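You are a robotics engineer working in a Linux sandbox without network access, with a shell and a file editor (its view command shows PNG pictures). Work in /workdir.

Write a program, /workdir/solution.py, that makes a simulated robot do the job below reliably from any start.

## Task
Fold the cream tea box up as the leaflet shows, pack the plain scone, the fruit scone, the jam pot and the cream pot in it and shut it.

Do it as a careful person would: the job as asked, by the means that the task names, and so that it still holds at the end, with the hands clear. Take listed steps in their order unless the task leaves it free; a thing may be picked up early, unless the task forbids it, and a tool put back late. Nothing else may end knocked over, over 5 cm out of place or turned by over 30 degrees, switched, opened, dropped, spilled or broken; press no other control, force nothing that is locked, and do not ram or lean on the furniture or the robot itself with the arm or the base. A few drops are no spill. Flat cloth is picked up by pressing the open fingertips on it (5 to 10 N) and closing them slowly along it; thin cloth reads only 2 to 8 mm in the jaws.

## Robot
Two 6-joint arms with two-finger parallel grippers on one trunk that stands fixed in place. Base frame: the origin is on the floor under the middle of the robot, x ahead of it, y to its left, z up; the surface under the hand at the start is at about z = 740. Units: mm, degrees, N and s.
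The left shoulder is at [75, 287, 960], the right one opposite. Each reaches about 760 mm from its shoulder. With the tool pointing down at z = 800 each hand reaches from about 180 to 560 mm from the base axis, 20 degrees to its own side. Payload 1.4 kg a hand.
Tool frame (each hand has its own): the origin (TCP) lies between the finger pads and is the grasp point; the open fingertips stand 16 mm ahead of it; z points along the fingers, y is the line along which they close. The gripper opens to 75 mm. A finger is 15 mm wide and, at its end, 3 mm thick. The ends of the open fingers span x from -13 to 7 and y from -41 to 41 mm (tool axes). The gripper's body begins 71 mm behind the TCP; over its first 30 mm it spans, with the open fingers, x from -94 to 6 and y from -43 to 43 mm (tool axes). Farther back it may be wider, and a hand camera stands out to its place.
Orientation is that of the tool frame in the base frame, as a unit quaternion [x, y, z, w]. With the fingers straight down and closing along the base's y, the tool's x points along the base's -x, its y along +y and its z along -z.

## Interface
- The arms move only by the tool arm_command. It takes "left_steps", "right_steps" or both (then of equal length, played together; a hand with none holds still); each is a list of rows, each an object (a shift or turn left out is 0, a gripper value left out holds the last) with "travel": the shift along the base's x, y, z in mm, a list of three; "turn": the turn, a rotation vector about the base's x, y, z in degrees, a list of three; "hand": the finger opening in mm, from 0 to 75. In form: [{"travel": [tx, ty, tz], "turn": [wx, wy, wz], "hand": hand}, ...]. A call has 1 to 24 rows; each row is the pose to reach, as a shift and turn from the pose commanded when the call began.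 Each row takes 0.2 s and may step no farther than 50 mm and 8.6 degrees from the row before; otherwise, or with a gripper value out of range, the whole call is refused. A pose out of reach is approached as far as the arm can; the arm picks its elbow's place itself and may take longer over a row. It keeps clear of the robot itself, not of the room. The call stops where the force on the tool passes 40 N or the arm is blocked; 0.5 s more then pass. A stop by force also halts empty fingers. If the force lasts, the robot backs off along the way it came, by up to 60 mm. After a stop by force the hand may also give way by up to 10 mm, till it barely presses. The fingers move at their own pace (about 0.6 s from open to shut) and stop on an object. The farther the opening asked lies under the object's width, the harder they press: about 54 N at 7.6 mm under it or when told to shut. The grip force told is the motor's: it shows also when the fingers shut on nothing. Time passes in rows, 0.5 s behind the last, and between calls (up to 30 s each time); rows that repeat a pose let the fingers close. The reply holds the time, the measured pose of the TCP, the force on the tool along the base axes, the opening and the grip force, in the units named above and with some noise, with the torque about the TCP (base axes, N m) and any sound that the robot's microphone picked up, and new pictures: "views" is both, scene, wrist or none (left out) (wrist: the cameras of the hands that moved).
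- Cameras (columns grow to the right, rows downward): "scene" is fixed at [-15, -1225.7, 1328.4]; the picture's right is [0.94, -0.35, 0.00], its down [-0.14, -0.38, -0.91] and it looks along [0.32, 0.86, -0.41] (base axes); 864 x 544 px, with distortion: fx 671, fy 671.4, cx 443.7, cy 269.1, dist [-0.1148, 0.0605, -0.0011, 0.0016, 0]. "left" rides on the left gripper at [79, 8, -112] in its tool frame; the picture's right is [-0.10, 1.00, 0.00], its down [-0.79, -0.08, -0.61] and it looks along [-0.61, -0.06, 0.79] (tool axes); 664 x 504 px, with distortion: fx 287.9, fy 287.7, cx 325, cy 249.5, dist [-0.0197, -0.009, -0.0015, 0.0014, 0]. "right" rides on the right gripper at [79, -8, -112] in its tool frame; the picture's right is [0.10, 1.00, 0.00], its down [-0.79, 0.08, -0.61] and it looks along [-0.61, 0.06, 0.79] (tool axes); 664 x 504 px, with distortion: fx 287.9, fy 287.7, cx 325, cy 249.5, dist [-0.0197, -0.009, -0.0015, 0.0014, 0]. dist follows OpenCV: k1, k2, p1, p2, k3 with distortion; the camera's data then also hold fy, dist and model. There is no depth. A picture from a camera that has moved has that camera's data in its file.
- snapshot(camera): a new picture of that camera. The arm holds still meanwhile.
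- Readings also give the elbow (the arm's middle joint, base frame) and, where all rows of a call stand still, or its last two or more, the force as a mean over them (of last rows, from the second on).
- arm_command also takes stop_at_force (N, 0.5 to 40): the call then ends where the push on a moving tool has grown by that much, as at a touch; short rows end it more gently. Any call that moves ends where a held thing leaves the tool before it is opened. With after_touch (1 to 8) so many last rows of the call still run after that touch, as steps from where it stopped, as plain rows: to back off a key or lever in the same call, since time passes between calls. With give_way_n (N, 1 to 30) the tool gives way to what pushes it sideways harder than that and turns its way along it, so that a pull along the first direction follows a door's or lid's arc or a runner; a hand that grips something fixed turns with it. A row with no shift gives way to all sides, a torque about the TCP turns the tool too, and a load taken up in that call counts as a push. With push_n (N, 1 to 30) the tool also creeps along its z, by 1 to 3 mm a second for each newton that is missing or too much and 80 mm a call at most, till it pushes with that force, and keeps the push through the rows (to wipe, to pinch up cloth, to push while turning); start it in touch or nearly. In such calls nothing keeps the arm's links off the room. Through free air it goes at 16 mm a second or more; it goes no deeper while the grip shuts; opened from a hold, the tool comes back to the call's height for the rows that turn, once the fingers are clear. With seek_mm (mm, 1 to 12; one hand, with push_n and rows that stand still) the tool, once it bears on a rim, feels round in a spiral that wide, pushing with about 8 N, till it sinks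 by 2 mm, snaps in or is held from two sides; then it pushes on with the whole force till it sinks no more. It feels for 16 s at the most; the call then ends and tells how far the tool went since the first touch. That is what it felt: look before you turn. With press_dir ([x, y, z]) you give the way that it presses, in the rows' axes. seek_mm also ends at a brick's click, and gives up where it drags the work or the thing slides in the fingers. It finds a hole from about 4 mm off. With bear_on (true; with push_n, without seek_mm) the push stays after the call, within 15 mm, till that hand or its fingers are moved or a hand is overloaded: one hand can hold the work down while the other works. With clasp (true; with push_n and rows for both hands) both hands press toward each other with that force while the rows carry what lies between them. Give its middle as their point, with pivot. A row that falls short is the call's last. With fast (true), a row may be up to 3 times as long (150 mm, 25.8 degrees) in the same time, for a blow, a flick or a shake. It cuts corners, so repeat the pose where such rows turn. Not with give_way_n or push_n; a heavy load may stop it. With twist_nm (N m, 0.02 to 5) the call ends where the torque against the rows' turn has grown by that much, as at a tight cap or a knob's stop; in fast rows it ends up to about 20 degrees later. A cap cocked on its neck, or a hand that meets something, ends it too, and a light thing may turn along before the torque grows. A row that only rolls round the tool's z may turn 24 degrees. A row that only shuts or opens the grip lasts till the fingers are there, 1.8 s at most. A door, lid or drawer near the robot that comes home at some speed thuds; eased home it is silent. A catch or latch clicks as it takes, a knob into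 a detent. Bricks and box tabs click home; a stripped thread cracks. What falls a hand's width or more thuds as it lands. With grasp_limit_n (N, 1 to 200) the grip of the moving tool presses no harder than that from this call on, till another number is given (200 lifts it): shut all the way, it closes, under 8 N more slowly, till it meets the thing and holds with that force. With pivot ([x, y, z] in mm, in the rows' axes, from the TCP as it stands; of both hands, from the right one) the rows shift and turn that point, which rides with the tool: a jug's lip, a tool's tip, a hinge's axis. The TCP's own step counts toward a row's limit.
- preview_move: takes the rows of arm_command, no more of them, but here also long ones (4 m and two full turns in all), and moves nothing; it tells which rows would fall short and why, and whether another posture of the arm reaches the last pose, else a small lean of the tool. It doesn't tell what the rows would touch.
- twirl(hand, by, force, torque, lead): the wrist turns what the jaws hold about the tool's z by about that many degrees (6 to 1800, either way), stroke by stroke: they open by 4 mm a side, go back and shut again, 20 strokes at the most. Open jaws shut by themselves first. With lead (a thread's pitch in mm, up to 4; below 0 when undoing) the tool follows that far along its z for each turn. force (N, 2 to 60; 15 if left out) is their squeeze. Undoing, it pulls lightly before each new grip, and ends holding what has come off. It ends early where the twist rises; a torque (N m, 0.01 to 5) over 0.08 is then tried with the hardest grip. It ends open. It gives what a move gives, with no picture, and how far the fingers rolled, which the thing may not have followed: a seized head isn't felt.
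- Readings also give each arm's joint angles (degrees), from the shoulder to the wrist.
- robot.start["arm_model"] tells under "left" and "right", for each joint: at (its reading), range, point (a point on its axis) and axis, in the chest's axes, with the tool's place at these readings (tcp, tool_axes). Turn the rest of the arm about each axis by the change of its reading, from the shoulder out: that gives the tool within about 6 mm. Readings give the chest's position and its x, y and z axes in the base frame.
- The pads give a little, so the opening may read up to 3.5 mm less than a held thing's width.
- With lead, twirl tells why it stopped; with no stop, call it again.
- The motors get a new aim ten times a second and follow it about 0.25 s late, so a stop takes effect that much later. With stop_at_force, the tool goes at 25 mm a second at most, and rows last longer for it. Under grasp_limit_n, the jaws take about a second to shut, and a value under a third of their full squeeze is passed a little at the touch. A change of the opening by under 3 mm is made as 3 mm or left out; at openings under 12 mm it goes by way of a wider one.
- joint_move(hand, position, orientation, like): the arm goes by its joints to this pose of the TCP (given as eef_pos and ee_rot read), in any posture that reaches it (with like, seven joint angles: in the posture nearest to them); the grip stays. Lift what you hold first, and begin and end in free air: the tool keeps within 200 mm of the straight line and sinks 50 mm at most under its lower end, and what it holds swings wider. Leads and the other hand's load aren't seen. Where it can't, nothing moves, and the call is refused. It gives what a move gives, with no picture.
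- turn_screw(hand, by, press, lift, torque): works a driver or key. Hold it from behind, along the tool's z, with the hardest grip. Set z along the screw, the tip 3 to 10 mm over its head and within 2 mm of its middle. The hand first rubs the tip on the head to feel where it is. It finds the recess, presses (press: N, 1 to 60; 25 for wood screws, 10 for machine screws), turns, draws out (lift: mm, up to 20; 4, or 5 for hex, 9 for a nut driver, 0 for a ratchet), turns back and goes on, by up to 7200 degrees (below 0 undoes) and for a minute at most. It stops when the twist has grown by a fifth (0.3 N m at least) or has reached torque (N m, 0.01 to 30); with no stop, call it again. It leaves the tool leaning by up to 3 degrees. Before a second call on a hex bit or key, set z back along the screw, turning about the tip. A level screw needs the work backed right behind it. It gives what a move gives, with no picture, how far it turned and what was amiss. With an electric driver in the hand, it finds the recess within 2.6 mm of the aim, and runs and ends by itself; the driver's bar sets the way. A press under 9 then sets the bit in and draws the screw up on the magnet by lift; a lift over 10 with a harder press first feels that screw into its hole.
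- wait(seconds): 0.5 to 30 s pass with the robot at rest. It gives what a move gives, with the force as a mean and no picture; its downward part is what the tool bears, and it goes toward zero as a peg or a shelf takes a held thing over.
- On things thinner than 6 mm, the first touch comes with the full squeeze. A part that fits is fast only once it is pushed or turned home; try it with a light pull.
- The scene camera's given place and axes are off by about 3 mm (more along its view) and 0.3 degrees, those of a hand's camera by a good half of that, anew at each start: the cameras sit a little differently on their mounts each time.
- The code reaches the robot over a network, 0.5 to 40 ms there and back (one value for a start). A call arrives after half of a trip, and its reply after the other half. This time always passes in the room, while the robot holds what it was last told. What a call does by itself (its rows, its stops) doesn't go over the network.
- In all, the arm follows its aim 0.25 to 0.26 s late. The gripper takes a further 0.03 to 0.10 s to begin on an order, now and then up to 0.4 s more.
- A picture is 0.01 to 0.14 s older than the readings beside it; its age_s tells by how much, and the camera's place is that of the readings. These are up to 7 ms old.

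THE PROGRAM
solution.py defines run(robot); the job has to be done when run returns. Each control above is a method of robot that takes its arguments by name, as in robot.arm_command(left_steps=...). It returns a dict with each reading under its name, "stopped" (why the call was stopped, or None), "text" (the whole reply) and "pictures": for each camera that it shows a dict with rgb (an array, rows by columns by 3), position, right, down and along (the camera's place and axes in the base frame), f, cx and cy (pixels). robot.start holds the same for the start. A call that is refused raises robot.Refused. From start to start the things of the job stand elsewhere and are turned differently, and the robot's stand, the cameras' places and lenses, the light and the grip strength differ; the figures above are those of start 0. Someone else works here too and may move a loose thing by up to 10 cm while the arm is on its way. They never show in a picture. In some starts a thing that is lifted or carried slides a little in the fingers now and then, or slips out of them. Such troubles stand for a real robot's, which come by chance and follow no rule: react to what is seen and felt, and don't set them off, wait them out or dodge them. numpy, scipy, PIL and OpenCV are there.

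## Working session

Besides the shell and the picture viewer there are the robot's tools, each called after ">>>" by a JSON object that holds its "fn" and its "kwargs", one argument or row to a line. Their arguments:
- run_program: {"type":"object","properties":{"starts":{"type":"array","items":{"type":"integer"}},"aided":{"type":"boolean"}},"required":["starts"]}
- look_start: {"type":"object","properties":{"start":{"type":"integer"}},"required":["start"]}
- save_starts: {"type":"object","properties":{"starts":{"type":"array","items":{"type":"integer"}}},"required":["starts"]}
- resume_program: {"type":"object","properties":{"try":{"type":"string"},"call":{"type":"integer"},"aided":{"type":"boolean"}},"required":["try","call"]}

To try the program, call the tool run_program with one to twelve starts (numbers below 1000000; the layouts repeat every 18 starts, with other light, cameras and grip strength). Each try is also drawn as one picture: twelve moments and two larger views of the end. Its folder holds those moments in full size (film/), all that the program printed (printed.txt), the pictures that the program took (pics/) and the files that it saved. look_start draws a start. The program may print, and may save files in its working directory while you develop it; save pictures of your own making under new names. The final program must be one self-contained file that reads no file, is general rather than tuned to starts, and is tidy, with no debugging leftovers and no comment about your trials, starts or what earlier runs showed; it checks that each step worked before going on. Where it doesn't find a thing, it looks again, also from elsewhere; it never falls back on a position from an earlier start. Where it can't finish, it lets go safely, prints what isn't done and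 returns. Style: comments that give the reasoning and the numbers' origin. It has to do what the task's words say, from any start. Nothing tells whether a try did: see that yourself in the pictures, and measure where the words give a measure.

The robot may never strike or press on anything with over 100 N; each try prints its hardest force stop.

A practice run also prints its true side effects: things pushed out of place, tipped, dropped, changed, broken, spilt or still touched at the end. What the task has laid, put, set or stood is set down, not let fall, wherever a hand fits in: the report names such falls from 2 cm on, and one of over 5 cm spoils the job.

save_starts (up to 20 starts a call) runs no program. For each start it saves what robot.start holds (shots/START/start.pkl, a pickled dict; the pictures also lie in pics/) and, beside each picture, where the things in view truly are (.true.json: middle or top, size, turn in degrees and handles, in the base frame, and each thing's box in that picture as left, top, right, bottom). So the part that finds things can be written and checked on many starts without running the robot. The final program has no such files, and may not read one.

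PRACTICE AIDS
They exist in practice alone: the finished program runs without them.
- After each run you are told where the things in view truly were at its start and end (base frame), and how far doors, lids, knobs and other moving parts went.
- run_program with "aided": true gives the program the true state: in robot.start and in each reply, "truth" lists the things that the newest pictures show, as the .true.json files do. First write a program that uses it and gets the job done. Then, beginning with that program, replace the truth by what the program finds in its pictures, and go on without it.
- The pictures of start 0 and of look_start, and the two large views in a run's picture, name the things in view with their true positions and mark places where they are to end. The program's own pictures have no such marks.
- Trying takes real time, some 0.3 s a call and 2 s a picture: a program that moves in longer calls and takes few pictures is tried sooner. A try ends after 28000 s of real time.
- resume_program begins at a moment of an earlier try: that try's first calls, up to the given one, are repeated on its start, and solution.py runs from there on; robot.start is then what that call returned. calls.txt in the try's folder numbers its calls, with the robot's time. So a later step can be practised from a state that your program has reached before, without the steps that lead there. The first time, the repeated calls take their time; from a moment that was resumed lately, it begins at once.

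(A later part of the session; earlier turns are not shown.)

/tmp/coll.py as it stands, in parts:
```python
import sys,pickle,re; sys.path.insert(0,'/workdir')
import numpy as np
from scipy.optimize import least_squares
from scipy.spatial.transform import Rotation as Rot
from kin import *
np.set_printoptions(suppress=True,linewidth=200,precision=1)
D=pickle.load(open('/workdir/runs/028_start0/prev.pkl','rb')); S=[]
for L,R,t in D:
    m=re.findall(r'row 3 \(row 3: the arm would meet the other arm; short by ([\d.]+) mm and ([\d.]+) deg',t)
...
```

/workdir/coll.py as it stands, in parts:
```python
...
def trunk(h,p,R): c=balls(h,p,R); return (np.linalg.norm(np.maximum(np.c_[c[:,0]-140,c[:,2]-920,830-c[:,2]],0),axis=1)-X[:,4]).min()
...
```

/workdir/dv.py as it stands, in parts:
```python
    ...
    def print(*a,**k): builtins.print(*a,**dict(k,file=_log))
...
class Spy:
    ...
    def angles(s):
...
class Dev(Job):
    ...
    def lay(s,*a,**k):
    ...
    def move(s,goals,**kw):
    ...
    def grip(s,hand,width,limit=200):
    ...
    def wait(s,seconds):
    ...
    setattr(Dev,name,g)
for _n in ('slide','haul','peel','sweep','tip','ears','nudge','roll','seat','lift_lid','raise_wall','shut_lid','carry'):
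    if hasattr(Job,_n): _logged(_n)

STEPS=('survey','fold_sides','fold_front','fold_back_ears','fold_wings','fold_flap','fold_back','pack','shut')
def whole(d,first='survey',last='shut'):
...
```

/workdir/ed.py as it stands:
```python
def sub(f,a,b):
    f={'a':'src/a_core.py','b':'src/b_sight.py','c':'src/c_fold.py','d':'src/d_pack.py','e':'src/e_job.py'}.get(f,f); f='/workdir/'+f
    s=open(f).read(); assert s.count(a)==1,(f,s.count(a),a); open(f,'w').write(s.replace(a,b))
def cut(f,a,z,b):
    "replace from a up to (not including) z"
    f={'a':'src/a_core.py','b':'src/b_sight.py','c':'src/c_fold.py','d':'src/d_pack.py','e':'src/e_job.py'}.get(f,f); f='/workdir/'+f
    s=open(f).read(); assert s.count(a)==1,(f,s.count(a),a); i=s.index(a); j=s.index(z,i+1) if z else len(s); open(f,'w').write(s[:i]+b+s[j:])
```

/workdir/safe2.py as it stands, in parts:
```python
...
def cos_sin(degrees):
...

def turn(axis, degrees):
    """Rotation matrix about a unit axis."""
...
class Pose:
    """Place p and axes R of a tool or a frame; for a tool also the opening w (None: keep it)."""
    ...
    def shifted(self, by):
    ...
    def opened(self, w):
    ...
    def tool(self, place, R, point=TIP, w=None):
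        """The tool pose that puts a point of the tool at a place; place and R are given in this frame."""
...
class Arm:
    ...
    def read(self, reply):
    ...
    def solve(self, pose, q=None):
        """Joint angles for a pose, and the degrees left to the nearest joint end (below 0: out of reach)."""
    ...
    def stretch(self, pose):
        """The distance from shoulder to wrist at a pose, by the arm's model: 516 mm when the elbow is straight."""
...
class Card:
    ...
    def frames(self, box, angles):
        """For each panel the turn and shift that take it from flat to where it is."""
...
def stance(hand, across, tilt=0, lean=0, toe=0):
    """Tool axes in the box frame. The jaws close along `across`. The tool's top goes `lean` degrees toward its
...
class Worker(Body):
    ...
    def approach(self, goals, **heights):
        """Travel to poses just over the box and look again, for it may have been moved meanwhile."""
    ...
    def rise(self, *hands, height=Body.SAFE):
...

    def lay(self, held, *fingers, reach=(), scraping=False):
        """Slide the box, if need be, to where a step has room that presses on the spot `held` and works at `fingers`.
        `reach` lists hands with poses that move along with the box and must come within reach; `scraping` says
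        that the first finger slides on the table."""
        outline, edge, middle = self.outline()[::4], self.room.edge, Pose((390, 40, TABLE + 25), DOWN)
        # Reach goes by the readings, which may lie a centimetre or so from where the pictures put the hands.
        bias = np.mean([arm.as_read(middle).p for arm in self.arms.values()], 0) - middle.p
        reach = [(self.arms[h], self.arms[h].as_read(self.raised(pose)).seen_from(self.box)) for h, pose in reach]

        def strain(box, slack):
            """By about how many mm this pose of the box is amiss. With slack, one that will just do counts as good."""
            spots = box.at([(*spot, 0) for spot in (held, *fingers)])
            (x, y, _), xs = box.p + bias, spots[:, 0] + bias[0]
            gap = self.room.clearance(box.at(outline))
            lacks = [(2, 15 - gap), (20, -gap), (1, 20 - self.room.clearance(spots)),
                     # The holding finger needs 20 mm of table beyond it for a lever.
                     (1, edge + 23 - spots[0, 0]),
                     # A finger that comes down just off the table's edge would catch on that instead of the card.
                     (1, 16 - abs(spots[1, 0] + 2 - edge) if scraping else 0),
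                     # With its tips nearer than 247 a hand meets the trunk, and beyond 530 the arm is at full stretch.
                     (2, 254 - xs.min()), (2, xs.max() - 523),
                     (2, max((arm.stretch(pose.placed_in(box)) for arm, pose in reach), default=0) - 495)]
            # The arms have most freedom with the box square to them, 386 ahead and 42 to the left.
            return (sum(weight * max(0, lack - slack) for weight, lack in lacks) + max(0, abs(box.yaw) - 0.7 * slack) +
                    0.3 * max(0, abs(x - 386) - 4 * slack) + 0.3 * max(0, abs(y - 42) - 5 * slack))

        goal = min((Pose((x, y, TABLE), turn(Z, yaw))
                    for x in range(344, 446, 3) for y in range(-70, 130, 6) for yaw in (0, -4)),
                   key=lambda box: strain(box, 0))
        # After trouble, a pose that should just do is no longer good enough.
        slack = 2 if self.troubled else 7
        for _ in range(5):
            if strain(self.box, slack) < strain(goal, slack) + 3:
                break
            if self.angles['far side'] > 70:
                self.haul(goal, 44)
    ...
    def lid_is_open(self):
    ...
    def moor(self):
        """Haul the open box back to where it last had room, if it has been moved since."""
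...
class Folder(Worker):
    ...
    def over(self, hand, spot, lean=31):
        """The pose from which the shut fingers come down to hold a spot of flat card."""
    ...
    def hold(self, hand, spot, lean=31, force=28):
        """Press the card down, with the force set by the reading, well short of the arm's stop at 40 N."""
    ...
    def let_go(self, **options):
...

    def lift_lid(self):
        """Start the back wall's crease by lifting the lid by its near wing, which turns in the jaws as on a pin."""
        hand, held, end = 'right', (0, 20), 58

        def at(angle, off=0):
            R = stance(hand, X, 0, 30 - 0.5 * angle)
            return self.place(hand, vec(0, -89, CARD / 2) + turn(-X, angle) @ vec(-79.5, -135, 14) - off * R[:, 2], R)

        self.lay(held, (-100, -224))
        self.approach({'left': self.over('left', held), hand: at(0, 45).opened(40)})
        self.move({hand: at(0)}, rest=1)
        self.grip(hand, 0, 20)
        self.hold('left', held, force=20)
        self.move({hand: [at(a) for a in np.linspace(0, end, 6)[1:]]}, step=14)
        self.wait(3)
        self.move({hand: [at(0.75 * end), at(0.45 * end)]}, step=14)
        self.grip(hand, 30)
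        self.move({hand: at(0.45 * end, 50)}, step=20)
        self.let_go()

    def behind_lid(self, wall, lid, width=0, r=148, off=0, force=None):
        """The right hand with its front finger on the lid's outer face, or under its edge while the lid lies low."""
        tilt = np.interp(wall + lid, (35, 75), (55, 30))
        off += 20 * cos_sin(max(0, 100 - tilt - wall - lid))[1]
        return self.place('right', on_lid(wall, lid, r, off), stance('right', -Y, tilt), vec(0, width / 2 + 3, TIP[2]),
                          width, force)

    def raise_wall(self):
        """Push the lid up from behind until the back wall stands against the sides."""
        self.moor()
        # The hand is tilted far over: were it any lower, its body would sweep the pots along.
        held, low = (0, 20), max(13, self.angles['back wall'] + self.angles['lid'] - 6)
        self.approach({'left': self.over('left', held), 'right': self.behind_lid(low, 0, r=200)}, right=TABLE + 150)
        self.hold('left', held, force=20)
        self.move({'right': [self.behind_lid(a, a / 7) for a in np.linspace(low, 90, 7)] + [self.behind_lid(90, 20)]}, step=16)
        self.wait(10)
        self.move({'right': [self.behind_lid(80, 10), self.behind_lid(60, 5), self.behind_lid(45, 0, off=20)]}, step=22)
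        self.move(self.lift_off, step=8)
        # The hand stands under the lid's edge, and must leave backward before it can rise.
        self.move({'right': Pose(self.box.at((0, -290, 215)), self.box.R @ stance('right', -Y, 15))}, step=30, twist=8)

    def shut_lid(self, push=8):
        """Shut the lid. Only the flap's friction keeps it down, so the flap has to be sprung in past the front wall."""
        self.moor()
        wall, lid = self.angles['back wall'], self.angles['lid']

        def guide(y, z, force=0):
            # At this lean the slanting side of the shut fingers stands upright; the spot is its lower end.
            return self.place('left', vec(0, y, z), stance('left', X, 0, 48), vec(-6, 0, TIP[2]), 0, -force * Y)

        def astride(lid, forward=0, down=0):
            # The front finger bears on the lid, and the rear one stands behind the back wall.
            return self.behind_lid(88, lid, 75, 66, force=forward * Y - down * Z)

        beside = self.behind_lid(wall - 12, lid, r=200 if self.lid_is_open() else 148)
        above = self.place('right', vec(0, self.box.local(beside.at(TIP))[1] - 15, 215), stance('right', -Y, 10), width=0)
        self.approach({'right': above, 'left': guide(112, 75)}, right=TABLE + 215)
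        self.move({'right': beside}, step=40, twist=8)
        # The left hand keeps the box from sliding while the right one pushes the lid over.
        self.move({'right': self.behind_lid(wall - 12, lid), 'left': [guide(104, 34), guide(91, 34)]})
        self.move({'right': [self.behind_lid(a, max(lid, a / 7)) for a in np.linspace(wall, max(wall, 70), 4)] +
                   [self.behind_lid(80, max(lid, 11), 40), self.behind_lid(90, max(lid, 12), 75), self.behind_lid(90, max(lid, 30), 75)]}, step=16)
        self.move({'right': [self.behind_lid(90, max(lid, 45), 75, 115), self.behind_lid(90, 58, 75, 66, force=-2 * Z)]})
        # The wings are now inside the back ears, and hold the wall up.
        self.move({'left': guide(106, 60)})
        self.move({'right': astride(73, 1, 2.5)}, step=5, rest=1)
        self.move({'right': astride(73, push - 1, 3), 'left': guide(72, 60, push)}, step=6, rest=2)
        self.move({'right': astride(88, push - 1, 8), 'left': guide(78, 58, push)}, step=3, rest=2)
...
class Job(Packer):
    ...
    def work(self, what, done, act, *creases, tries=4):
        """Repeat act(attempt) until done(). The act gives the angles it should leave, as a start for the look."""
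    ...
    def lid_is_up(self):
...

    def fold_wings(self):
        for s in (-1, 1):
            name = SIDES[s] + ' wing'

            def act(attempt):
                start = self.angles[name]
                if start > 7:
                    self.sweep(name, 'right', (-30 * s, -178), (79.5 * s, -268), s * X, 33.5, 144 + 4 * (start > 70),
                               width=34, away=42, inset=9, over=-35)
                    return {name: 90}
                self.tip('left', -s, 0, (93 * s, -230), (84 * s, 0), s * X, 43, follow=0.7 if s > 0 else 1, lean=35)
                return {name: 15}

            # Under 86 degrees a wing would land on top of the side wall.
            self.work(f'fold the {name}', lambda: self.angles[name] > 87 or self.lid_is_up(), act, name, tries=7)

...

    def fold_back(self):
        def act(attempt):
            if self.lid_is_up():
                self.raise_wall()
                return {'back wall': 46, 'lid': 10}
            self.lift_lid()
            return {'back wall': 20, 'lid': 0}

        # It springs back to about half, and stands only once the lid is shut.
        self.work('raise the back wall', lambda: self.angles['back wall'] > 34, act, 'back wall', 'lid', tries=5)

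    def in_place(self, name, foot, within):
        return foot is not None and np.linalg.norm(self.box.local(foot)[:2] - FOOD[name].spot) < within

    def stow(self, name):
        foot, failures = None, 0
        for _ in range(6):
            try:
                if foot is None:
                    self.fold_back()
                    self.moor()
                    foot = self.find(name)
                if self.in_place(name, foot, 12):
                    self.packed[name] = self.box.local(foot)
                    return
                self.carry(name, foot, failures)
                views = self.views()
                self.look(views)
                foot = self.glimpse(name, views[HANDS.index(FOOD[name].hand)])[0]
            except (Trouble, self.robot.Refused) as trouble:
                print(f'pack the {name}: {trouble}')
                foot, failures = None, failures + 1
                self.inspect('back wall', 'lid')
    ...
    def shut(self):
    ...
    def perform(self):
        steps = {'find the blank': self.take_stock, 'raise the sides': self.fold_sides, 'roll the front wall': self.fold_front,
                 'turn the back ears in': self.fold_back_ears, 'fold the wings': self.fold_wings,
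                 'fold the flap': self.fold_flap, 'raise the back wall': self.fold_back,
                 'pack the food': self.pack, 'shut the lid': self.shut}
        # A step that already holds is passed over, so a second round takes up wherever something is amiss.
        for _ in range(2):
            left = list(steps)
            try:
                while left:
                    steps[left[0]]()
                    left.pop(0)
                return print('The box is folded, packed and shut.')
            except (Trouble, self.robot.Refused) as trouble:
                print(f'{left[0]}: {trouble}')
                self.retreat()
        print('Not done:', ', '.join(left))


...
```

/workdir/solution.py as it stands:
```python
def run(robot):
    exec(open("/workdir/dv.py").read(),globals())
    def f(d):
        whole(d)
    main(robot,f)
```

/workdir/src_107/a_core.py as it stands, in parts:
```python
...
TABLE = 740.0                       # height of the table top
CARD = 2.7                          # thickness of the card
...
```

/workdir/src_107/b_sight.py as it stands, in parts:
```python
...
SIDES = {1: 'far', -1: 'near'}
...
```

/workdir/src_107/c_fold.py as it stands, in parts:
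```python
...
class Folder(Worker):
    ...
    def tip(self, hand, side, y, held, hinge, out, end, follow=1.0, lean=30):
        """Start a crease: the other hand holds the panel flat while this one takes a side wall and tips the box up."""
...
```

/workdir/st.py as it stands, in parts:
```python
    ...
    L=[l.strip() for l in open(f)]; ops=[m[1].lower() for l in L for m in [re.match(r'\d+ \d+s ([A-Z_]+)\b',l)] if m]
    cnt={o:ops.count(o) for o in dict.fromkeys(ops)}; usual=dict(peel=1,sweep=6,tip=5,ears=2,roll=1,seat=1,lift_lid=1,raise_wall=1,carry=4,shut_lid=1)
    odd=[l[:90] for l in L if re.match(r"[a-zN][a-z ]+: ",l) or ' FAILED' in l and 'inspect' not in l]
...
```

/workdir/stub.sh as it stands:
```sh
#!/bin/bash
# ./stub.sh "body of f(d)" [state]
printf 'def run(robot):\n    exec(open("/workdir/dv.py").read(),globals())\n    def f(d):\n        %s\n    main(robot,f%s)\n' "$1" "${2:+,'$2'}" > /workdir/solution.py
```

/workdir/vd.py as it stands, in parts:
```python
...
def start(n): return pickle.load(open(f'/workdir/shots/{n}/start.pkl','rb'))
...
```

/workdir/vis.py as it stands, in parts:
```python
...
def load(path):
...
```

```bash
cd /workdir && cat coll.py mock.py vd.py; python3 - <<'E'
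import pickle
s=pickle.load(open('shots/0/start.pkl','rb'))
for h in ('left','right'): print(h,s['arm_model'][h])
E
```

```text
import numpy as np,pickle
from kin import Kin
st=pickle.load(open('/workdir/shots/0/start.pkl','rb')); K={h:Kin(st,h) for h in('left','right')}
X=np.array([[0, 104, 12, -137, 12], [0, 88, -25, -127, 1], [0, 94, 35, -105, 10], [0, 77, -21, -86, 6], [0, 45, -10, -101, 5], [0, 49, -5, -139, 5], [0, 13, -1, -129, 3], [0, 24, -89, -94, 8], [0, -20, -12, -87, 5], [0, -6, 36, -86, -1], [0, -53, -58, -81, 8], [0, -58, -4, -82, 5], [0, -46, 55, -90, 5], [0, -98, -55, -87, 8], [0, -103, -10, -95, 9], [0, -94, 68, -76, 6], [0, 9, -43, 4, 7], [0, -8, 24, 5, 6], [0, 3, -37, -36, 8], [0, -4, 10, -22, 1], [0, -27, -37, -46, 7], [0, -30, 42, -52, 7], [0, -94, -44, -36, 9], [0, -81, 46, -49, 13], [1, -8, 26, 12, 11], [1, 3, -1, 21, 6], [1, -4, -5, 58, 4], [2, 61, 1, -9, 28], [2, 23, 5, -37, 23], [2, -14, 11, -57, 29], [2, 12, 28, -71, 24], [2, -2, -20, -104, 22], [3, 39, -7, 16, 30], [3, 64, -11, 11, 26], [3, 136, 23, 12, 35]],float); fi=X[:,0].astype(int)
def frames(h,p,R):
    q,_,_=K[h].ik(p,R); _,_,P,A=K[h].fk(q,True); m=1 if h=='left' else -1
    a=P[4]+A[4]*((P[5]-P[4])@A[4]); ax=A[4]*np.sign((P[4]-a)@A[4]); y=np.cross(R[:,2],ax); y/=np.linalg.norm(y)
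    up=np.cross(ax,A[3]); up*=np.sign(up@(P[3]-a)); f=(P[2]-P[3])/np.linalg.norm(P[2]-P[3])
    return [np.c_[R*[1,m,1],p],np.c_[ax,y*m,R[:,2],a],np.c_[ax,np.cross(ax,up)*m,-up,a],np.c_[f,np.cross(f,np.cross([0,0,1],f))/np.linalg.norm(np.cross([0,0,1],f)),np.cross([0,0,1],f)*m/np.linalg.norm(np.cross([0,0,1],f)),P[3]]]

W={'left':75,'right':75}
def balls(h,p,R):
    P=X[:,1:4].copy(); k=(fi==0)&(P[:,0]<30)&(np.abs(P[:,1])>20)
    P[k,1]=np.sign(P[k,1])*np.maximum(np.abs(P[k,1])-(75-W[h])/2,np.where(P[k,2]<-70,np.minimum(45,np.abs(P[k,1])),0))
    return np.einsum('nij,nj->ni',np.array(frames(h,p,R))[fi],np.c_[P,np.ones(len(X))])
def apart(L,R): a,b=balls('left',*L[:2]),balls('right',*R[:2]); return (np.linalg.norm(a[:,None]-b[None],axis=2)-X[:,4][:,None]-X[:,4]).min()
def trunk(h,p,R): c=balls(h,p,R); return (np.linalg.norm(np.maximum(np.c_[c[:,0]-140,c[:,2]-920,830-c[:,2]],0),axis=1)-X[:,4]).min()
def margin(h,p,R): q,e,m=K[h].ik(p,R); return m if e<1 else -e
# kinematics-only stand-in for the robot: python3 mock.py [x y yaw]
import sys,pickle,json,runpy,numpy as np
sys.path.insert(0,'/workdir')
from scipy.spatial.transform import Rotation as Rot
import coll
from kin import J
class Refused(Exception): pass
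class Mock:
    Refused=Refused
    def __init__(s,box,start=0):
        s.start=pickle.load(open(f'/workdir/shots/{start}/start.pkl','rb')); s.t=0; s.box=box; s.actual={}
        s.P={h:(np.array(s.start[h+'_eef_pos']),Rot.from_quat(s.start[h+'_ee_rot']).as_matrix()) for h in coll.K}; s.w={h:75 for h in coll.K}; s.start['truth']=s.truth(); s.worst=[99,99,99]
    def truth(s): return [dict(name='cream tea box',centre=[s.box[0],s.box[1],741],yaw=s.box[2]+180,tilt=0)]
    def play(s,kw,real):
        H=[h for h in s.P if h+'_steps' in kw]; n=len(kw[H[0]+'_steps']); assert 1<=n<=24 and all(len(kw[h+'_steps'])==n for h in H)
        last=dict(s.P); worst=[99,99,99]; bad=''
        for i in range(n):
            g=dict(last)
            for h in H:
                r=kw[h+'_steps'][i]; g[h]=(s.P[h][0]+r.get('travel',0),Rot.from_rotvec(r.get('turn',[0,0,0]),degrees=True).as_matrix()@s.P[h][1])
                if real and 'hand' in r: s.w[h]=r['hand']; assert 0<=r['hand']<=75
                coll.W[h]=r.get('hand',s.w[h] if i==0 else coll.W[h])
            rv={h:Rot.from_matrix(g[h][1]@last[h][1].T).as_rotvec() for h in g}
            d=max(np.linalg.norm(g[h][0]-last[h][0]) for h in g); a=np.degrees(max(np.linalg.norm(v) for v in rv.values()))
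            if real and (d>50 or a>8.6): raise Refused('step')
            m=int(max(d/25,a/12))+1
            for j in range(1,m+1):
                p={h:(last[h][0]+(g[h][0]-last[h][0])*j/m,Rot.from_rotvec(rv[h]*j/m).as_matrix()@last[h][1]) for h in g}
                v=[coll.apart(p['left'],p['right']),min(coll.trunk(h,*p[h]) for h in H)+5,min(coll.margin(h,*p[h]) for h in H)]
                worst=np.minimum(worst,v)
                if not bad and min(v)<0: bad=f"row {i+1} apart/trunk/margin {np.round(v)} at "+' '.join(f'{h}{p[h][0].round()}' for h in p)
            last=g
        if real: s.P=last; s.t+=n*.2+.5; s.worst=np.minimum(s.worst,worst)
        return bad
    def reply(s,text=''):
        r=dict(stopped=None,text=text,clock=s.t,truth=s.truth(),pictures={})
        for h,(p,R) in s.P.items():
            F=[0,0,max(0,(740-(p+16*R[:,2])[2])*1.6)]
            if s.actual.get(h): a,F=s.actual[h]; p,R=a.p,a.R
            q=np.zeros(7); q[J]=coll.K[h].ik(p,R)[0]
            r.update({h+'_eef_pos':p,h+'_ee_rot':Rot.from_matrix(R).as_quat(),h+'_joint angles':q,h+'_width':s.w[h],h+'_torque':[0,0,0],h+'_contact_force':F,h+'_grip_force':0})
        return r
    def arm_command(s,**kw): b=s.play(kw,True); return s.reply(b and 'MOCK '+b)
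    def preview_move(s,**kw): b=s.play(kw,False); return dict(text=b and 'would fall short '+b,stopped=None)
    def wait(s,seconds): s.t+=seconds; return s.reply()
    def snapshot(s,camera): return s.reply()
if __name__=='__main__':
    m=Mock([float(x) for x in sys.argv[1:4]] or (443,8,-3.4)); runpy.run_path('solution.py')['run'](m); print('worst',np.round(m.worst),'time',m.t)
# offline helpers for the vision code
import sys,pickle,json,time,glob,os
for f in ('a_core','b_sight','c_fold','d_pack','e_job'): exec(compile(open(f'/workdir/src/{f}.py').read(),f'/workdir/src/{f}.py','exec'))
from PIL import Image
np.set_printoptions(suppress=True,linewidth=220,precision=2)
def start(n): return pickle.load(open(f'/workdir/shots/{n}/start.pkl','rb'))
def things(n): return {t['name']:t for c in('scene','left','right') for t in json.load(open(f'/workdir/shots/{n}/pics/000_{c}.true.json'))['things']}
def overlay(S,v,K=2,radius=2,crop=True):
    im=cv2.resize(np.clip(v.rgb,0,255).astype(np.uint8),None,fx=K,fy=K,interpolation=cv2.INTER_CUBIC)
    m=cv2.resize(np.isnan(v.white).astype(np.uint8),None,fx=K,fy=K,interpolation=cv2.INTER_NEAREST)>0; im[m]=im[m]*0.7+(0,0,50)
    _,_,uv,out,_=S.card.edges(S.card.frames(S.box,S.angles),v)
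    if not len(uv): return im
    off,cl=v.steps(uv,out,radius)
    for q,o,c in zip(uv,off,cl): cv2.circle(im,tuple(((q+.5)*K*16-8).astype(int)),20,(0,0,255) if c!=c else (0,200,0) if c>.3 and abs(o)<1.2 else (255,0,0),-1,cv2.LINE_AA,4)
    if crop:
        a=np.maximum(uv.min(0)-25,0).astype(int)*K; b=(uv.max(0)+25).astype(int)*K; im=im[a[1]:b[1],a[0]:b[0]]
    return im
def montage(ims,cols,w,path='/tmp/s.png',labels=None):
    ims=[cv2.resize(i,None,fx=min(w/i.shape[1],w*.76/i.shape[0]),fy=min(w/i.shape[1],w*.76/i.shape[0]),interpolation=cv2.INTER_AREA) for i in ims]
    rows=[]
    for r in range(0,len(ims),cols):
        h=max(i.shape[0] for i in ims[r:r+cols]); row=np.zeros((h,w*cols,3),np.uint8)
        for k,i in enumerate(ims[r:r+cols]):
            row[:i.shape[0],k*w:k*w+i.shape[1]]=i
            if labels: cv2.putText(row,str(labels[r+k]),(k*w+3,14),0,.5,(0,255,255),1)
        rows.append(row)
    Image.fromarray(np.vstack(rows)).save(path)
SHORT={'right side':'RS','left side':'LS','right front ear':'RFE','left front ear':'LFE','right back ear':'RBE','left back ear':'LBE','front wall':'FW','wall top':'WT','inner wall':'IW','back wall':'BW','lid':'LID','lid flap':'FL','right lid wing':'RW','left lid wing':'LW'}
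MINE={v:k.replace('right','near').replace('left','far').replace('lid ','') for k,v in SHORT.items()}
def replay(path):
    d=pickle.load(open(path,'rb')); arms={h:Arm(d['start'],h) for h in HANDS}
    for a in arms.values(): a.read(d['reply'])
    S=Sight(arms); S.faults[:]=d['faults']; S.doubt=d['doubt'].copy(); S.levers=d['levers']; S.locked=set(d.get('locked',S.locked)); S.box=S.kept=d['box'] and Pose(*d['box']); S.angles.update(d['angles'])
    return d,S,[S.view(c,dict(p,rgb=cv2.imdecode(p['rgb'],1))) for c,p in d['pics'].items()]
def cmp(d,S): return ' '.join(f'{k}={S.angles[MINE[k]]:.0f}/{t:.0f}{q}' for k,(t,q) in d['truth'].items() if abs(t-S.angles[MINE[k]])>3)
left {'at': [41.21, 11.44, 0.0, 84.94, 83.65, 90.17, 41.04], 'range': [[-148.0, 173.0], [-88.0, 118.0], [0.0, 0.0], [2.0, 175.0], [-88.0, 88.0], [2.0, 178.0], [-118.0, 118.0]], 'point': [[60.0, 300.0, -40.9], [75.0, 286.8, 0.0], [75.0, 286.8, 0.0], [114.4, 252.3, 258.8], [302.6, 87.5, 291.2], [332.3, 61.5, 217.1], [302.7, 87.6, 181.9]], 'axis': [[0.0, 0.0, -1.0], [0.6588, 0.7523, 0.0], [0.0, 0.0, 0.0], [0.6588, 0.7523, 0.0], [0.6588, 0.7523, 0.0], [0.7523, -0.6588, -0.0005], [-0.0016, -0.0025, 1.0]], 'slides': [False, False, False, False, False, False, False], 'tcp': [258.9, 88.1, 50.8], 'tool_axes': [[-1.0, 0.003, -0.0016], [0.003, 1.0, 0.0025], [0.0016, 0.0025, -1.0]]}
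right {'at': [28.49, 11.91, 0.0, 82.62, 85.24, 89.79, 28.4], 'range': [[-148.0, 173.0], [-88.0, 118.0], [0.0, 0.0], [2.0, 175.0], [-88.0, 88.0], [2.0, 178.0], [-118.0, 118.0]], 'point': [[60.0, -300.0, -40.9], [77.6, -290.4, 0.0], [77.6, -290.4, 0.0], [125.4, -264.5, 258.3], [344.3, -145.7, 298.8], [379.3, -126.8, 224.9], [344.6, -145.4, 189.5]], 'axis': [[0.0, 0.0, 1.0], [-0.4769, 0.8789, 0.0], [0.0, 0.0, 0.0], [-0.4769, 0.8789, 0.0], [-0.4769, 0.8789, 0.0], [-0.8789, -0.4769, -0.004], [0.0018, 0.0051, -1.0]], 'slides': [False, False, False, False, False, False, False], 'tcp': [300.8, -144.8, 58.4], 'tool_axes': [[-1.0, -0.0015, -0.0018], [-0.0015, 1.0, 0.0051], [0.0018, 0.0051, -1.0]]}
```

```bash
cd /workdir && python3 lg.py 107_start216 470 520 | cut -c1-1500; cat > tw.py <<'E'
exec(open('/workdir/vd.py').read())
import coll
st=start(0); A={h:Arm(st,h) for h in HANDS}
def wingpose(box,s,th,al,wide,W=44,L=52,r=142,rho=24):
    u=vec(0,-cos_sin(L)[0],cos_sin(L)[1]); n=vec(0,cos_sin(L)[1],cos_sin(L)[0]); H=vec(0,-89,1.35)+43.2*vec(0,-cos_sin(W)[0],cos_sin(W)[1])
    c,sn=cos_sin(th); o=s*X*c+n*sn; ca,sa=cos_sin(al); z=-(u*ca+o*sa); x=-wide*(o*ca-u*sa); R=np.c_[x,np.cross(z,x),z]
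    return box.tool(H+u*r+s*79.5*X+o*rho,R)
def ok(h,p):
    a=A[h]; best=-999
    for q6 in (-80,80):
        q,m=a.solve(p,np.r_[a.home[:5],q6]); best=max(best,m)
    return best>4 and a.stretch(p)<505 and coll.trunk(h,p.p,p.R)>0
if __name__=='__main__':
  box=Pose((388,40,740),turn(Z,-2))
  for s in (-1,1):
    for wide in (1,-1):
      print(SIDES[s],'wide out' if wide>0 else 'wide in')
      for al in (0,20,35,50,70,90):
        print('  al',al,*[' '.join(''.join('#' if ok(h,wingpose(box,s,th,al,wide,W,L)) else '.' for th in range(0,161,10)) for W,L in ((44,52),(80,90))) for h in HANDS[::-1]],sep=' | ')
E
python3 tw.py
```

```text
472 see cream [370 -495 745] 0.99 | 472 CARRY cream pot 0 | 476 see cream [370 -497 745] 0.97 | 478 see cream [370 -498 745] 0.97 | ! 485 ['heard: thud', 'stopped in row 6 (right hand): the held thing left the tool | 485 bear z 201 w 28.7 [33 -38 -187] tilt 0 | pack the cream pot: stopped in row 6 (right hand): the held thing left the tool | 490 i [86 92] (400,19) -2.3 | 495 see cream [419 -321 740] 0.99 | 495 CARRY cream pot 1 | 500 see cream [420 -321 740] 0.97 | 502 see cream [419 -321 740] 0.96 | 514 carry [73 89] (400,19) -2.2 LW=89/88?
near wide out
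  al | 0 | .....############ .################ | ................. ............#####
  al | 20 | ...############## .######.......... | ................. #..........####..
  al | 35 | ....###########.. #####............ | ................. #..........###...
  al | 50 | .....#######..... ................. | ................. ...........###...
  al | 70 | ....######....... ................. | ............#.... ...........##....
  al | 90 | .....##.......... ................. | .............#... .................
near wide in
  al | 0 | ###########...... #######.......... | ................. #################
  al | 20 | .##########...... ######........... | ................. ###############..
  al | 35 | ..#######........ #####............ | ................. ##############...
  al | 50 | ....####......... ####............. | ....#####........ ##############...
  al | 70 | ................. ................. | .....#######..... ....#########....
  al | 90 | ................. ................. | .....########.... .........##......
far wide out
  al | 0 | #############.... ..............##. | ................. .................
  al | 20 | .......########.. ..............##. | ................. ........#........
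  al | 35 | .........#######. ..............### | ................. ........#........
  al | 50 | ..........######. ..............### | ................. ........#........
  al | 70 | ...........###### ..............##. | ................. .......##........
  al | 90 | ............####. ................. | ................. .................
far wide in
  al | 0 | .......########## ................. | ................. .................
  al | 20 | ........######### ..............### | ................. .............###.
  al | 35 | ........######### ..............### | ................. .........########
  al | 50 | .........######## ..............### | ................. ........#########
  al | 70 | ...........###### ..............### | ...........###### ........#########
  al | 90 | .............#### ................# | .........######## ........#########
```

```bash
cd /workdir && cat > t1.py <<'E'
exec(open('/workdir/tw.py').read().split("if __name__")[0])
boxes=[Pose((x,y,740),turn(Z,yaw)) for x in (378,400) for y in (15,80) for yaw in (-6,2)]
def mar(h,p):
    a=A[h]; best=max(a.solve(p,np.r_[a.home[:5],q6])[1] for q6 in (-80,80))
    return min(best,(510-a.stretch(p))/2,coll.trunk(h,p.p,p.R)/2)
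TH=(0,20,40,60,80,100,120,140,155)
for W,L in ((44,50),(38,40)):
  for s in (-1,1):
    print(SIDES[s],L,TH)
    for al in (-20,-10,0,10,20,30,40,50):
        print('  al %3d'%al,*['%4d'%max(-99,min(mar('right',wingpose(b,s,th,al,1,W,L)) for b in boxes)) for th in TH])
def flappose(box,ph,lean=0,W=44,L=50,toe=0):
    u=vec(0,-cos_sin(L)[0],cos_sin(L)[1]); H=vec(0,-89,1.35)+43.2*vec(0,-cos_sin(W)[0],cos_sin(W)[1])
    R=turn(-X,L+ph-90)@stance('right',Y,0,lean)
    return box.tool(H+168*u+turn(-X,ph)@u*20,R)
for lean in (-10,0,10,20,30): print('flap lean',lean,*['%4d'%min(mar('right',flappose(b,ph,lean)) for b in boxes) for ph in range(0,111,10)])
E
python3 t1.py
```

```text
near 50 (0, 20, 40, 60, 80, 100, 120, 140, 155)
  al -20  -56  -57  -47  -25    1   16   23   10    1
  al -10  -60  -56  -33   -8   15   23   29   19   15
  al   0  -52  -44  -19    4   22   30   35   33   31
  al  10  -61  -32   -6   14   27   33   28   24   21
  al  20  -50  -19    2   21   31   29   21   14   10
  al  30  -37   -7    1   17   34   25   14    4   -1
  al  40  -25   -4    2   17   31   18    4   -6  -13
  al  50  -15   -4   -4   12   23   10   -5  -20  -32
far 50 (0, 20, 40, 60, 80, 100, 120, 140, 155)
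  al -20   49   42   36   30   27    5  -21  -44  -59
  al -10   27   28   29   28   24   15   -8  -31  -48
  al   0    4    6   10   16   20   22    1  -20  -37
  al  10  -26  -22   -9    2   15   26    9  -10  -27
  al  20  -62  -59  -44  -14    7   26   15   -3  -18
  al  30  -93  -90  -74  -38   -6   23   21    3  -11
  al  40  -99  -99  -93  -63  -19   19   25    8   -5
  al  50  -99  -99  -99  -85  -27   12   30   12   -1
near 40 (0, 20, 40, 60, 80, 100, 120, 140, 155)
  al -20  -54  -55  -59  -49  -25    4   13    9    0
  al -10  -55  -61  -55  -31   -6   13   21   17    9
  al   0  -60  -60  -39  -14    8   18   30   26   20
  al  10  -60  -51  -22    0   15   25   28   23   20
  al  20  -56  -35   -7   10   17   31   23   14    9
  al  30  -53  -18   -1    8   21   30   18    6    0
  al  40  -62   -4   -4    8   24   27   12    0  -10
  al  50  -96   -8   -4    8   27   21    5  -10  -22
far 40 (0, 20, 40, 60, 80, 100, 120, 140, 155)
  al -20   37   31   24   20   16  -14  -40  -61  -60
  al -10   27   28   29   25   19    1  -23  -46  -61
  al   0    3    5   11   15   19   12   -9  -31  -49
  al  10  -28  -20   -4    5   17   19    1  -18  -35
  al  20  -66  -52  -30   -8   14   25    9   -8  -23
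  al  30  -94  -83  -61  -21   10   30   16    0  -13
  al  40  -99  -99  -86  -46    0   30   21    6   -6
  al  50  -99  -99  -99  -65   -5   26   26   11    0
flap lean -10    1    3    4    2   -2  -10  -22  -26  -32  -40  -52  -57
flap lean 0   17   18   18   17   12    5   -2  -12  -25  -34  -32  -49
flap lean 10   33   33   32   30   25   19   10    0  -11  -25  -36  -33
flap lean 20   36   40   45   44   38   30   21   11    0  -11  -26  -47
flap lean 30   26   31   34   37   40   40   32   22   12    0  -13  -29
```

```bash
cd /workdir && cat > t1.py <<'E'
exec(open('/workdir/tw.py').read().split("if __name__")[0])
def mar(h,p):
    a=A[h]; q,best=max((a.solve(p,np.r_[a.home[:5],q6]) for q6 in (-80,80)),key=lambda t:t[1])
    j=np.minimum(q-a.range[:,0],a.range[:,1]-q).argmin()
    return min((best,str(j+1)),((510-a.stretch(p))/2,'s'),(coll.trunk(h,p.p,p.R)/2,'t'))
def flappose(box,ph,lean=0,W=44,L=50,toe=0):
    u=vec(0,-cos_sin(L)[0],cos_sin(L)[1]); H=vec(0,-89,1.35)+43.2*vec(0,-cos_sin(W)[0],cos_sin(W)[1])
    R=turn(-X,L+ph-90)@stance('right',Y,0,lean)
    return box.tool(H+168*u+turn(-X,ph)@u*20,R)
f=lambda m:'%4d%s'%(max(-99,m[0]),m[1])
if __name__=='__main__':
 for b in ((388,40,-2),(388,40,-15),(400,40,-25)):
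  box=Pose((*b[:2],740),turn(Z,b[2])); print('BOX',b)
  for W,L in ((44,50),(62,70)):
    for s,TH,AL in ((-1,(0,20,40,60,100,155),(0,15,30,45)),(1,(0,40,80,120,140,155),(-10,10,30,50))):
      for al in AL: print(SIDES[s],L,'al %3d'%al,*[f(mar('right',wingpose(box,s,th,al,1,W,L))) for th in TH])
  for lean in (20,40,60): print('flap lean',lean,*[f(mar('right',flappose(box,ph,lean))) for ph in (0,20,40,60,80,90,100)])
E
python3 t1.py
```

```text
BOX (388, 40, -2)
near 50 al   0  -526  -246    06   216   40t   444
near 50 al  15  -326   -46   14t   31t   374   244
near 50 al  30  -136   -4t   11t   26t   284    74
near 50 al  45  -103   -4t   -1t   21t   174  -104
far 50 al -10   454   435   384    26  -216  -386
far 50 al  10    04    74   254   186    06  -166
far 50 al  30  -614  -394    94   296   126   -16
far 50 al  50  -994  -854  -134   396   226    76
near 70 al   0  -226    16   226   364   344   334
near 70 al  15  -106   11t   20t   334   204   134
near 70 al  30    06    7t   13t   274    64   -54
near 70 al  45   -4t   -4t    5t   194   -84  -284
far 70 al -10   27s   26s   274   216    06  -176
far 70 al  10  -154  -204    44   254   116   -46
far 70 al  30  -804  -824  -254   244   206    46
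far 70 al  50  -994  -994  -634   184   286    96
flap lean 20   49t   504   404   294   134    34   -94
flap lean 40   26t   31t   33t   34t   31t   275   215
flap lean 60    93   163   21t   21t   21t   205   145
BOX (388, 40, -15)
near 50 al   0   -86   -4t    9t    6t   24t   14t
near 50 al  15   -4t   -4t    1t   13t   35t   33t
near 50 al  30   -5t   -4t   -3t   14t   324   224
near 50 al  45   -4t   -4t   -1t   15t   194    54
far 50 al -10   525   475   425   226   -16  -196
far 50 al  10   284   294   394   356   176    26
far 50 al  30  -104   -34   204   466   306   166
far 50 al  50  -444  -334    04   424   416   266
near 70 al   0    66   16t   25t   38t   394   394
near 70 al  15   -3t    4t   14t   30t   224   234
near 70 al  30   -4t   -4t    5t   204    54    54
near 70 al  45   -4t   -4t    5t    74  -114  -124
far 70 al -10   404   414   404   354   166    06
far 70 al  10   124    64   154   304   276   126
far 70 al  30  -194  -354   -5s   214   376   226
far 70 al  50  -684  -934  -524    74   344   316
flap lean 20   21t   34t   374   204    04  -104  -214
flap lean 40    7t   12t   18t   21t   164    44   -64
flap lean 60   -2t   -2t   -2t   -1t   -1t    0t    0t
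BOX (400, 40, -25)
near 50 al   0   -4t   -4t   -3t    3t   11t    1t
near 50 al  15   -4t   -4t    1t   12t   23t   19t
near 50 al  30   -5t   -4t   -4t   15t   31t   344
near 50 al  45   -5t   -4t   -1t   15t   204   164
far 50 al -10   463   473   453   396   166   -16
far 50 al  10   424   404   474   473   316   176
far 50 al  30    94   104   264   504   403   283
far 50 al  50  -304  -264    34   364   47t   343
near 70 al   0    8t   16t   25t   34t   414   41t
near 70 al  15   -3t    4t   15t   294   234   284
near 70 al  30   -4t   -4t    8t   144    44   124
near 70 al  45   -4t   -4t    5t   -14  -154   -54
far 70 al -10   454   474   464   424   296   136
far 70 al  10   224   154   194   314   384   256
far 70 al  30   -74  -144  -134   174   334   356
far 70 al  50  -264  -694  -464   -14   224   424
flap lean 20   13t   27t   334   134   -74  -184  -294
flap lean 40   -3t    4t   12t   18t    04   -94  -194
flap lean 60   -6t   -6t   -6t   -6t   -6t   -6t  -114
```

```bash
cd /workdir && cat > t2.py <<'E'
exec(open('/workdir/t1.py').read().split("if __name__==")[0].replace('.split("if','.split("if') if False else open('/workdir/t1.py').read().rsplit("if __name__",1)[0])
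for yaw in (-2,-6,-10,-14):
  boxes=[Pose((x,y,740),turn(Z,yaw)) for x in (380,400) for y in (15,80)]
  w=lambda g:f(min(mar('right',g(b)) for b in boxes))
  print('YAW',yaw)
  for W,L in ((44,50),(56,62),(68,74)):
    print('  L',L,'far end al 25/35/45/55',*[w(lambda b:wingpose(b,1,154,al,1,W,L,rho=22)) for al in (25,35,45,55)],' near end al 10/20/30',*[w(lambda b:wingpose(b,-1,154,al,1,W,L,rho=22)) for al in (10,20,30)])
  print('  far start al -20/-10/0',*[w(lambda b:wingpose(b,1,0,al,1,rho=22).shifted(-50*wingpose(b,1,0,al,1).R[:,2])) for al in (-20,-10,0)])
  for th in (30,40,50,60): print('  near start',th,'al 0/10/20',*[w(lambda b:wingpose(b,-1,th,al,1,44,50,rho=22)) for al in (0,10,20)],' off',*[w(lambda b:wingpose(b,-1,th,al,1,44,50,r=192,rho=22)) for al in (0,10,20)])
  print('  flap lean 30/40/50 start',*[w(lambda b:flappose(b,0,l)) for l in (30,40,50)],'end',*[w(lambda b:flappose(b,98,l)) for l in (30,40,50,60)])
E
python3 t2.py
```

```text
YAW -2
  L 50 far end al 25/35/45/55   -96   -26    16    56  near end al 10/20/30   274   154    44
  L 62 far end al 25/35/45/55   -46    06    36    56  near end al 10/20/30   234   114   -14
  L 74 far end al 25/35/45/55    06    36    56    66  near end al 10/20/30   144    04  -194
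  far start al -20/-10/0   494   294    64
  near start 30 al 0/10/20  -226   -96    36  off  -366  -216   -86
  near start 40 al 0/10/20  -106    26    9t  off  -226   -86    36
  near start 50 al 0/10/20    16   136   16t  off  -106    26   146
  near start 60 al 0/10/20   126   226   26t  off    16   136   236
  flap lean 30/40/50 start   34t   23t   173 end   -34   114   175   135
YAW -6
  L 50 far end al 25/35/45/55   -46    26    66   106  near end al 10/20/30   324   204    94
  L 62 far end al 25/35/45/55    06    56    86   116  near end al 10/20/30   264   144    24
  L 74 far end al 25/35/45/55    56    96   116   136  near end al 10/20/30   174    24  -134
  far start al -20/-10/0   525   354   144
  near start 30 al 0/10/20  -126    0t    0t  off  -266  -106    36
  near start 40 al 0/10/20    06    7t    3t  off  -136    16   146
  near start 50 al 0/10/20   106   16t   12t  off   -16   126   246
  near start 60 al 0/10/20   216   21t   21t  off   106   226   326
  flap lean 30/40/50 start   26t   15t    8t end  -104    14   12t   10t
YAW -10
  L 50 far end al 25/35/45/55    16    76   126   166  near end al 10/20/30   34t   254   134
  L 62 far end al 25/35/45/55    56   106   146   176  near end al 10/20/30   304   184    64
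  L 74 far end al 25/35/45/55   116   146   176   206  near end al 10/20/30   194    54   -94
  far start al -20/-10/0   535   404   214
  near start 30 al 0/10/20   -16   -3t   -4t  off  -146    16    9t
  near start 40 al 0/10/20    9t    4t   -1t  off   -26   126   16t
  near start 50 al 0/10/20   15t   12t    8t  off    96   226   24t
  near start 60 al 0/10/20   13t   14t   16t  off   206   30t   32t
  flap lean 30/40/50 start   20t    9t    0t end  -164   -64    44    3t
YAW -14
  L 50 far end al 25/35/45/55    66   126   186   226  near end al 10/20/30   25t   294   184
  L 62 far end al 25/35/45/55   116   166   206   246  near end al 10/20/30   334   214   104
  L 74 far end al 25/35/45/55   166   206   246   276  near end al 10/20/30   214    94   -54
  far start al -20/-10/0   493   444   274
  near start 30 al 0/10/20    1t   -3t   -4t  off   -16   146    9t
  near start 40 al 0/10/20    8t    3t   -2t  off   106   20t   16t
  near start 50 al 0/10/20    5t    6t    5t  off   19t   24t   23t
  near start 60 al 0/10/20    5t    9t   14t  off   22t   24t   24t
  flap lean 30/40/50 start   11t    7t   -5t end  -214  -124   -44   -3t
```

```bash
cd /workdir
python3 - <<'E'
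exec(open('/workdir/ed.py').read())
cut('c',"    def lift_lid(self):","    def behind_lid(",'')
cut('c',"    def raise_wall(self):","    def shut_lid(",'''    def raise_wall(self):
        """Push the lid up from behind until the back wall stands against the sides."""
        self.moor()
        held, low = (0, 20), max(13, self.angles['back wall'] + self.angles['lid'] - 6)
        edge = 202 if self.angles['flap'] < 30 else 168

        def at(wall, lid, off=0):
            return self.behind_lid(wall, lid, r=edge - 20, off=off)

        # The hand is tilted far over: were it any lower, its body would sweep the pots along.
        self.approach({'left': self.over('left', held), 'right': self.behind_lid(low, 0, r=edge + 32)}, right=TABLE + 170)
        self.hold('left', held, force=20)
        self.move({'right': [at(a, a / 7) for a in np.linspace(low, 90, 7)] + [at(90, 20)]}, step=16)
        self.wait(10)
        self.move({'right': [at(80, 10), at(60, 5), at(45, 0, 20)]}, step=22)
        self.move(self.lift_off, step=8)
        # The hand stands under the lid's edge, and must leave backward before it can rise.
        self.move({'right': Pose(self.box.at((0, -310, 235)), self.box.R @ stance('right', -Y, 15))}, step=30, twist=8)

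    def bend(self, crease, spot, side, slants, end, least=0):
        """Fold a panel of the raised lid: the right jaws pinch a spot of it and turn it about its crease.
        The fingers point down the lid with their broad side toward `side`, and slant that way by `slants` at
        the start, the middle and the end; the card turns in the jaws as on a pin. Below the angle `least`
        the wrist cannot follow, so the jaws close askew and turn the panel that far by themselves."""
        hand, held, start = 'right', (0, 45), self.angles[crease]

        def panel(angle):
            # The wrist has more roll left if the lid is borne up a little toward the end.
            wall = self.angles['back wall'] + np.interp(angle, (95, 155), (0, 12))
            R, t = self.sight.card.frames(self.box, {**self.angles, 'back wall': wall, crease: angle})
            i = self.sight.card.names.index(crease)
            return Pose(t[i], R[i])

        def at(angle, off=0):
            c, s = cos_sin(np.interp(angle, (0, 80, 155), slants))
            x, z = -side * X * c - Y * s, Y * c - side * X * s
            R = panel(max(angle, least)).R @ np.c_[x, np.cross(z, x), z]
            return Pose(panel(angle).at((*spot, CARD / 2)) - R @ (-2, 0, 10 + off), R)

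        def stroke():
            return [at(a) for a in np.linspace(max(start, least), end, 9)]

        self.lay(held, reach=[(hand, at(start))], yaw=-6)
        self.approach({'left': self.over('left', held), hand: [at(start, 45).opened(55), at(start), *stroke()[::2]]},
                      right=TABLE + 215)
        start = self.angles[crease]     # now seen from close by
        self.hold('left', held, force=24)
        self.move({hand: [at(start, 45), at(start)]}, rest=1)
        self.grip(hand, 0, 35)
        self.move({hand: stroke()}, step=8)
        self.wait(10)
        self.move({hand: [at(a) for a in np.linspace(end, 0.6 * end, 4)]}, step=8)
        self.grip(hand, 30)
        self.move({hand: at(0.6 * end, 60)}, step=15)
        self.let_go()

''')
sub('c',"def lay(self, held, *fingers, reach=(), scraping=False):","def lay(self, held, *fingers, reach=(), scraping=False, yaw=0):")
sub('c',"max(0, abs(box.yaw) - 0.7 * slack)","max(0, abs(box.yaw - yaw) - 0.7 * slack)")
sub('c',"""Pose((x, y, TABLE), turn(Z, yaw))
                    for x in range(344, 446, 3) for y in range(-70, 130, 6) for yaw in (0, -4)),""","""Pose((x, y, TABLE), turn(Z, yaw + more))
                    for x in range(344, 446, 3) for y in range(-70, 130, 6) for more in (0, -4)),""")
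cut('e',"    def fold_wings(self):","    def in_place(",'''    def fold_back(self):
        def act(attempt):
            if self.lid_is_up():
                self.raise_wall()
                return {'back wall': 46, 'lid': 10}
            self.tip('left', -1, 45, (5, -116), (0, -89), -Y, 56, follow=0.4, lean=34)
            return {'back wall': 20, 'lid': 0}

        # It springs back to about half, and stands only once the lid is shut.
        self.work('raise the back wall', lambda: self.angles['back wall'] > 34, act, 'back wall', 'lid', tries=5)

    def fold_wings(self):
        for s, slants, least in ((-1, (12, 12, 22), 48), (1, (-10, 5, 50), 0)):
            name = SIDES[s] + ' wing'

            def act(attempt):
                self.bend(name, (102 * s, -279), s, slants, 154, least)
                return {name: 91}

            # Under 86 degrees a wing would land on top of the side wall.
            self.work(f'fold the {name}', lambda: self.angles[name] > 87 or not self.lid_is_open(), act,
                      name, 'back wall', 'lid', tries=5)

    def fold_flap(self):
        def act(attempt):
            self.bend('flap', (0, -324), 1, (-45,) * 3, 98)
            return {'flap': 58}

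        self.work('fold the flap', lambda: self.angles['flap'] > 48 or not self.lid_is_open(), act,
                  'flap', 'back wall', 'lid', tries=5)

''')
sub('e',"""'turn the back ears in': self.fold_back_ears, 'fold the wings': self.fold_wings,
                 'fold the flap': self.fold_flap, 'raise the back wall': self.fold_back,""","""'turn the back ears in': self.fold_back_ears, 'raise the back wall': self.fold_back,
                 'fold the wings': self.fold_wings, 'fold the flap': self.fold_flap,""")
sub('dv.py',"'fold_wings','fold_flap','fold_back','pack'","'fold_back','fold_wings','fold_flap','pack'")
sub('dv.py',"'seat','lift_lid',","'seat','bend',")
sub('st.py',"sweep=6,tip=5,ears=2,roll=1,seat=1,lift_lid=1","sweep=2,tip=3,ears=2,roll=1,seat=1,bend=3")
E
./stub.sh "d.watch=('BW','LID','FL','RW','LW'); d.trace=('left','right'); whole(d,'fold_back','fold_back')" 107_start216; ls runs/107_start216/ck_*; sed -n '222,226p' runs/107_start216/calls.txt | cut -c1-100
```

```text
runs/107_start216/ck_0012.pkl
runs/107_start216/ck_0023.pkl
runs/107_start216/ck_0049.pkl
runs/107_start216/ck_0060.pkl
runs/107_start216/ck_0076.pkl
runs/107_start216/ck_0095.pkl
runs/107_start216/ck_0111.pkl
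runs/107_start216/ck_0131.pkl
runs/107_start216/ck_0150.pkl
runs/107_start216/ck_0164.pkl
runs/107_start216/ck_0192.pkl
runs/107_start216/ck_0204.pkl
runs/107_start216/ck_0224.pkl
runs/107_start216/ck_0243.pkl
runs/107_start216/ck_0259.pkl
runs/107_start216/ck_0278.pkl
runs/107_start216/ck_0294.pkl
runs/107_start216/ck_0310.pkl
runs/107_start216/ck_0329.pkl
runs/107_start216/ck_0345.pkl
runs/107_start216/ck_0364.pkl
runs/107_start216/ck_0380.pkl
runs/107_start216/ck_0490.pkl
runs/107_start216/ck_0526.pkl
runs/107_start216/ck_0551.pkl
222 387.2 s arm_command
223 387.3 s snapshot
224 387.3 s snapshot
225 388.2 s preview_move
226 391.8 s arm_command
```

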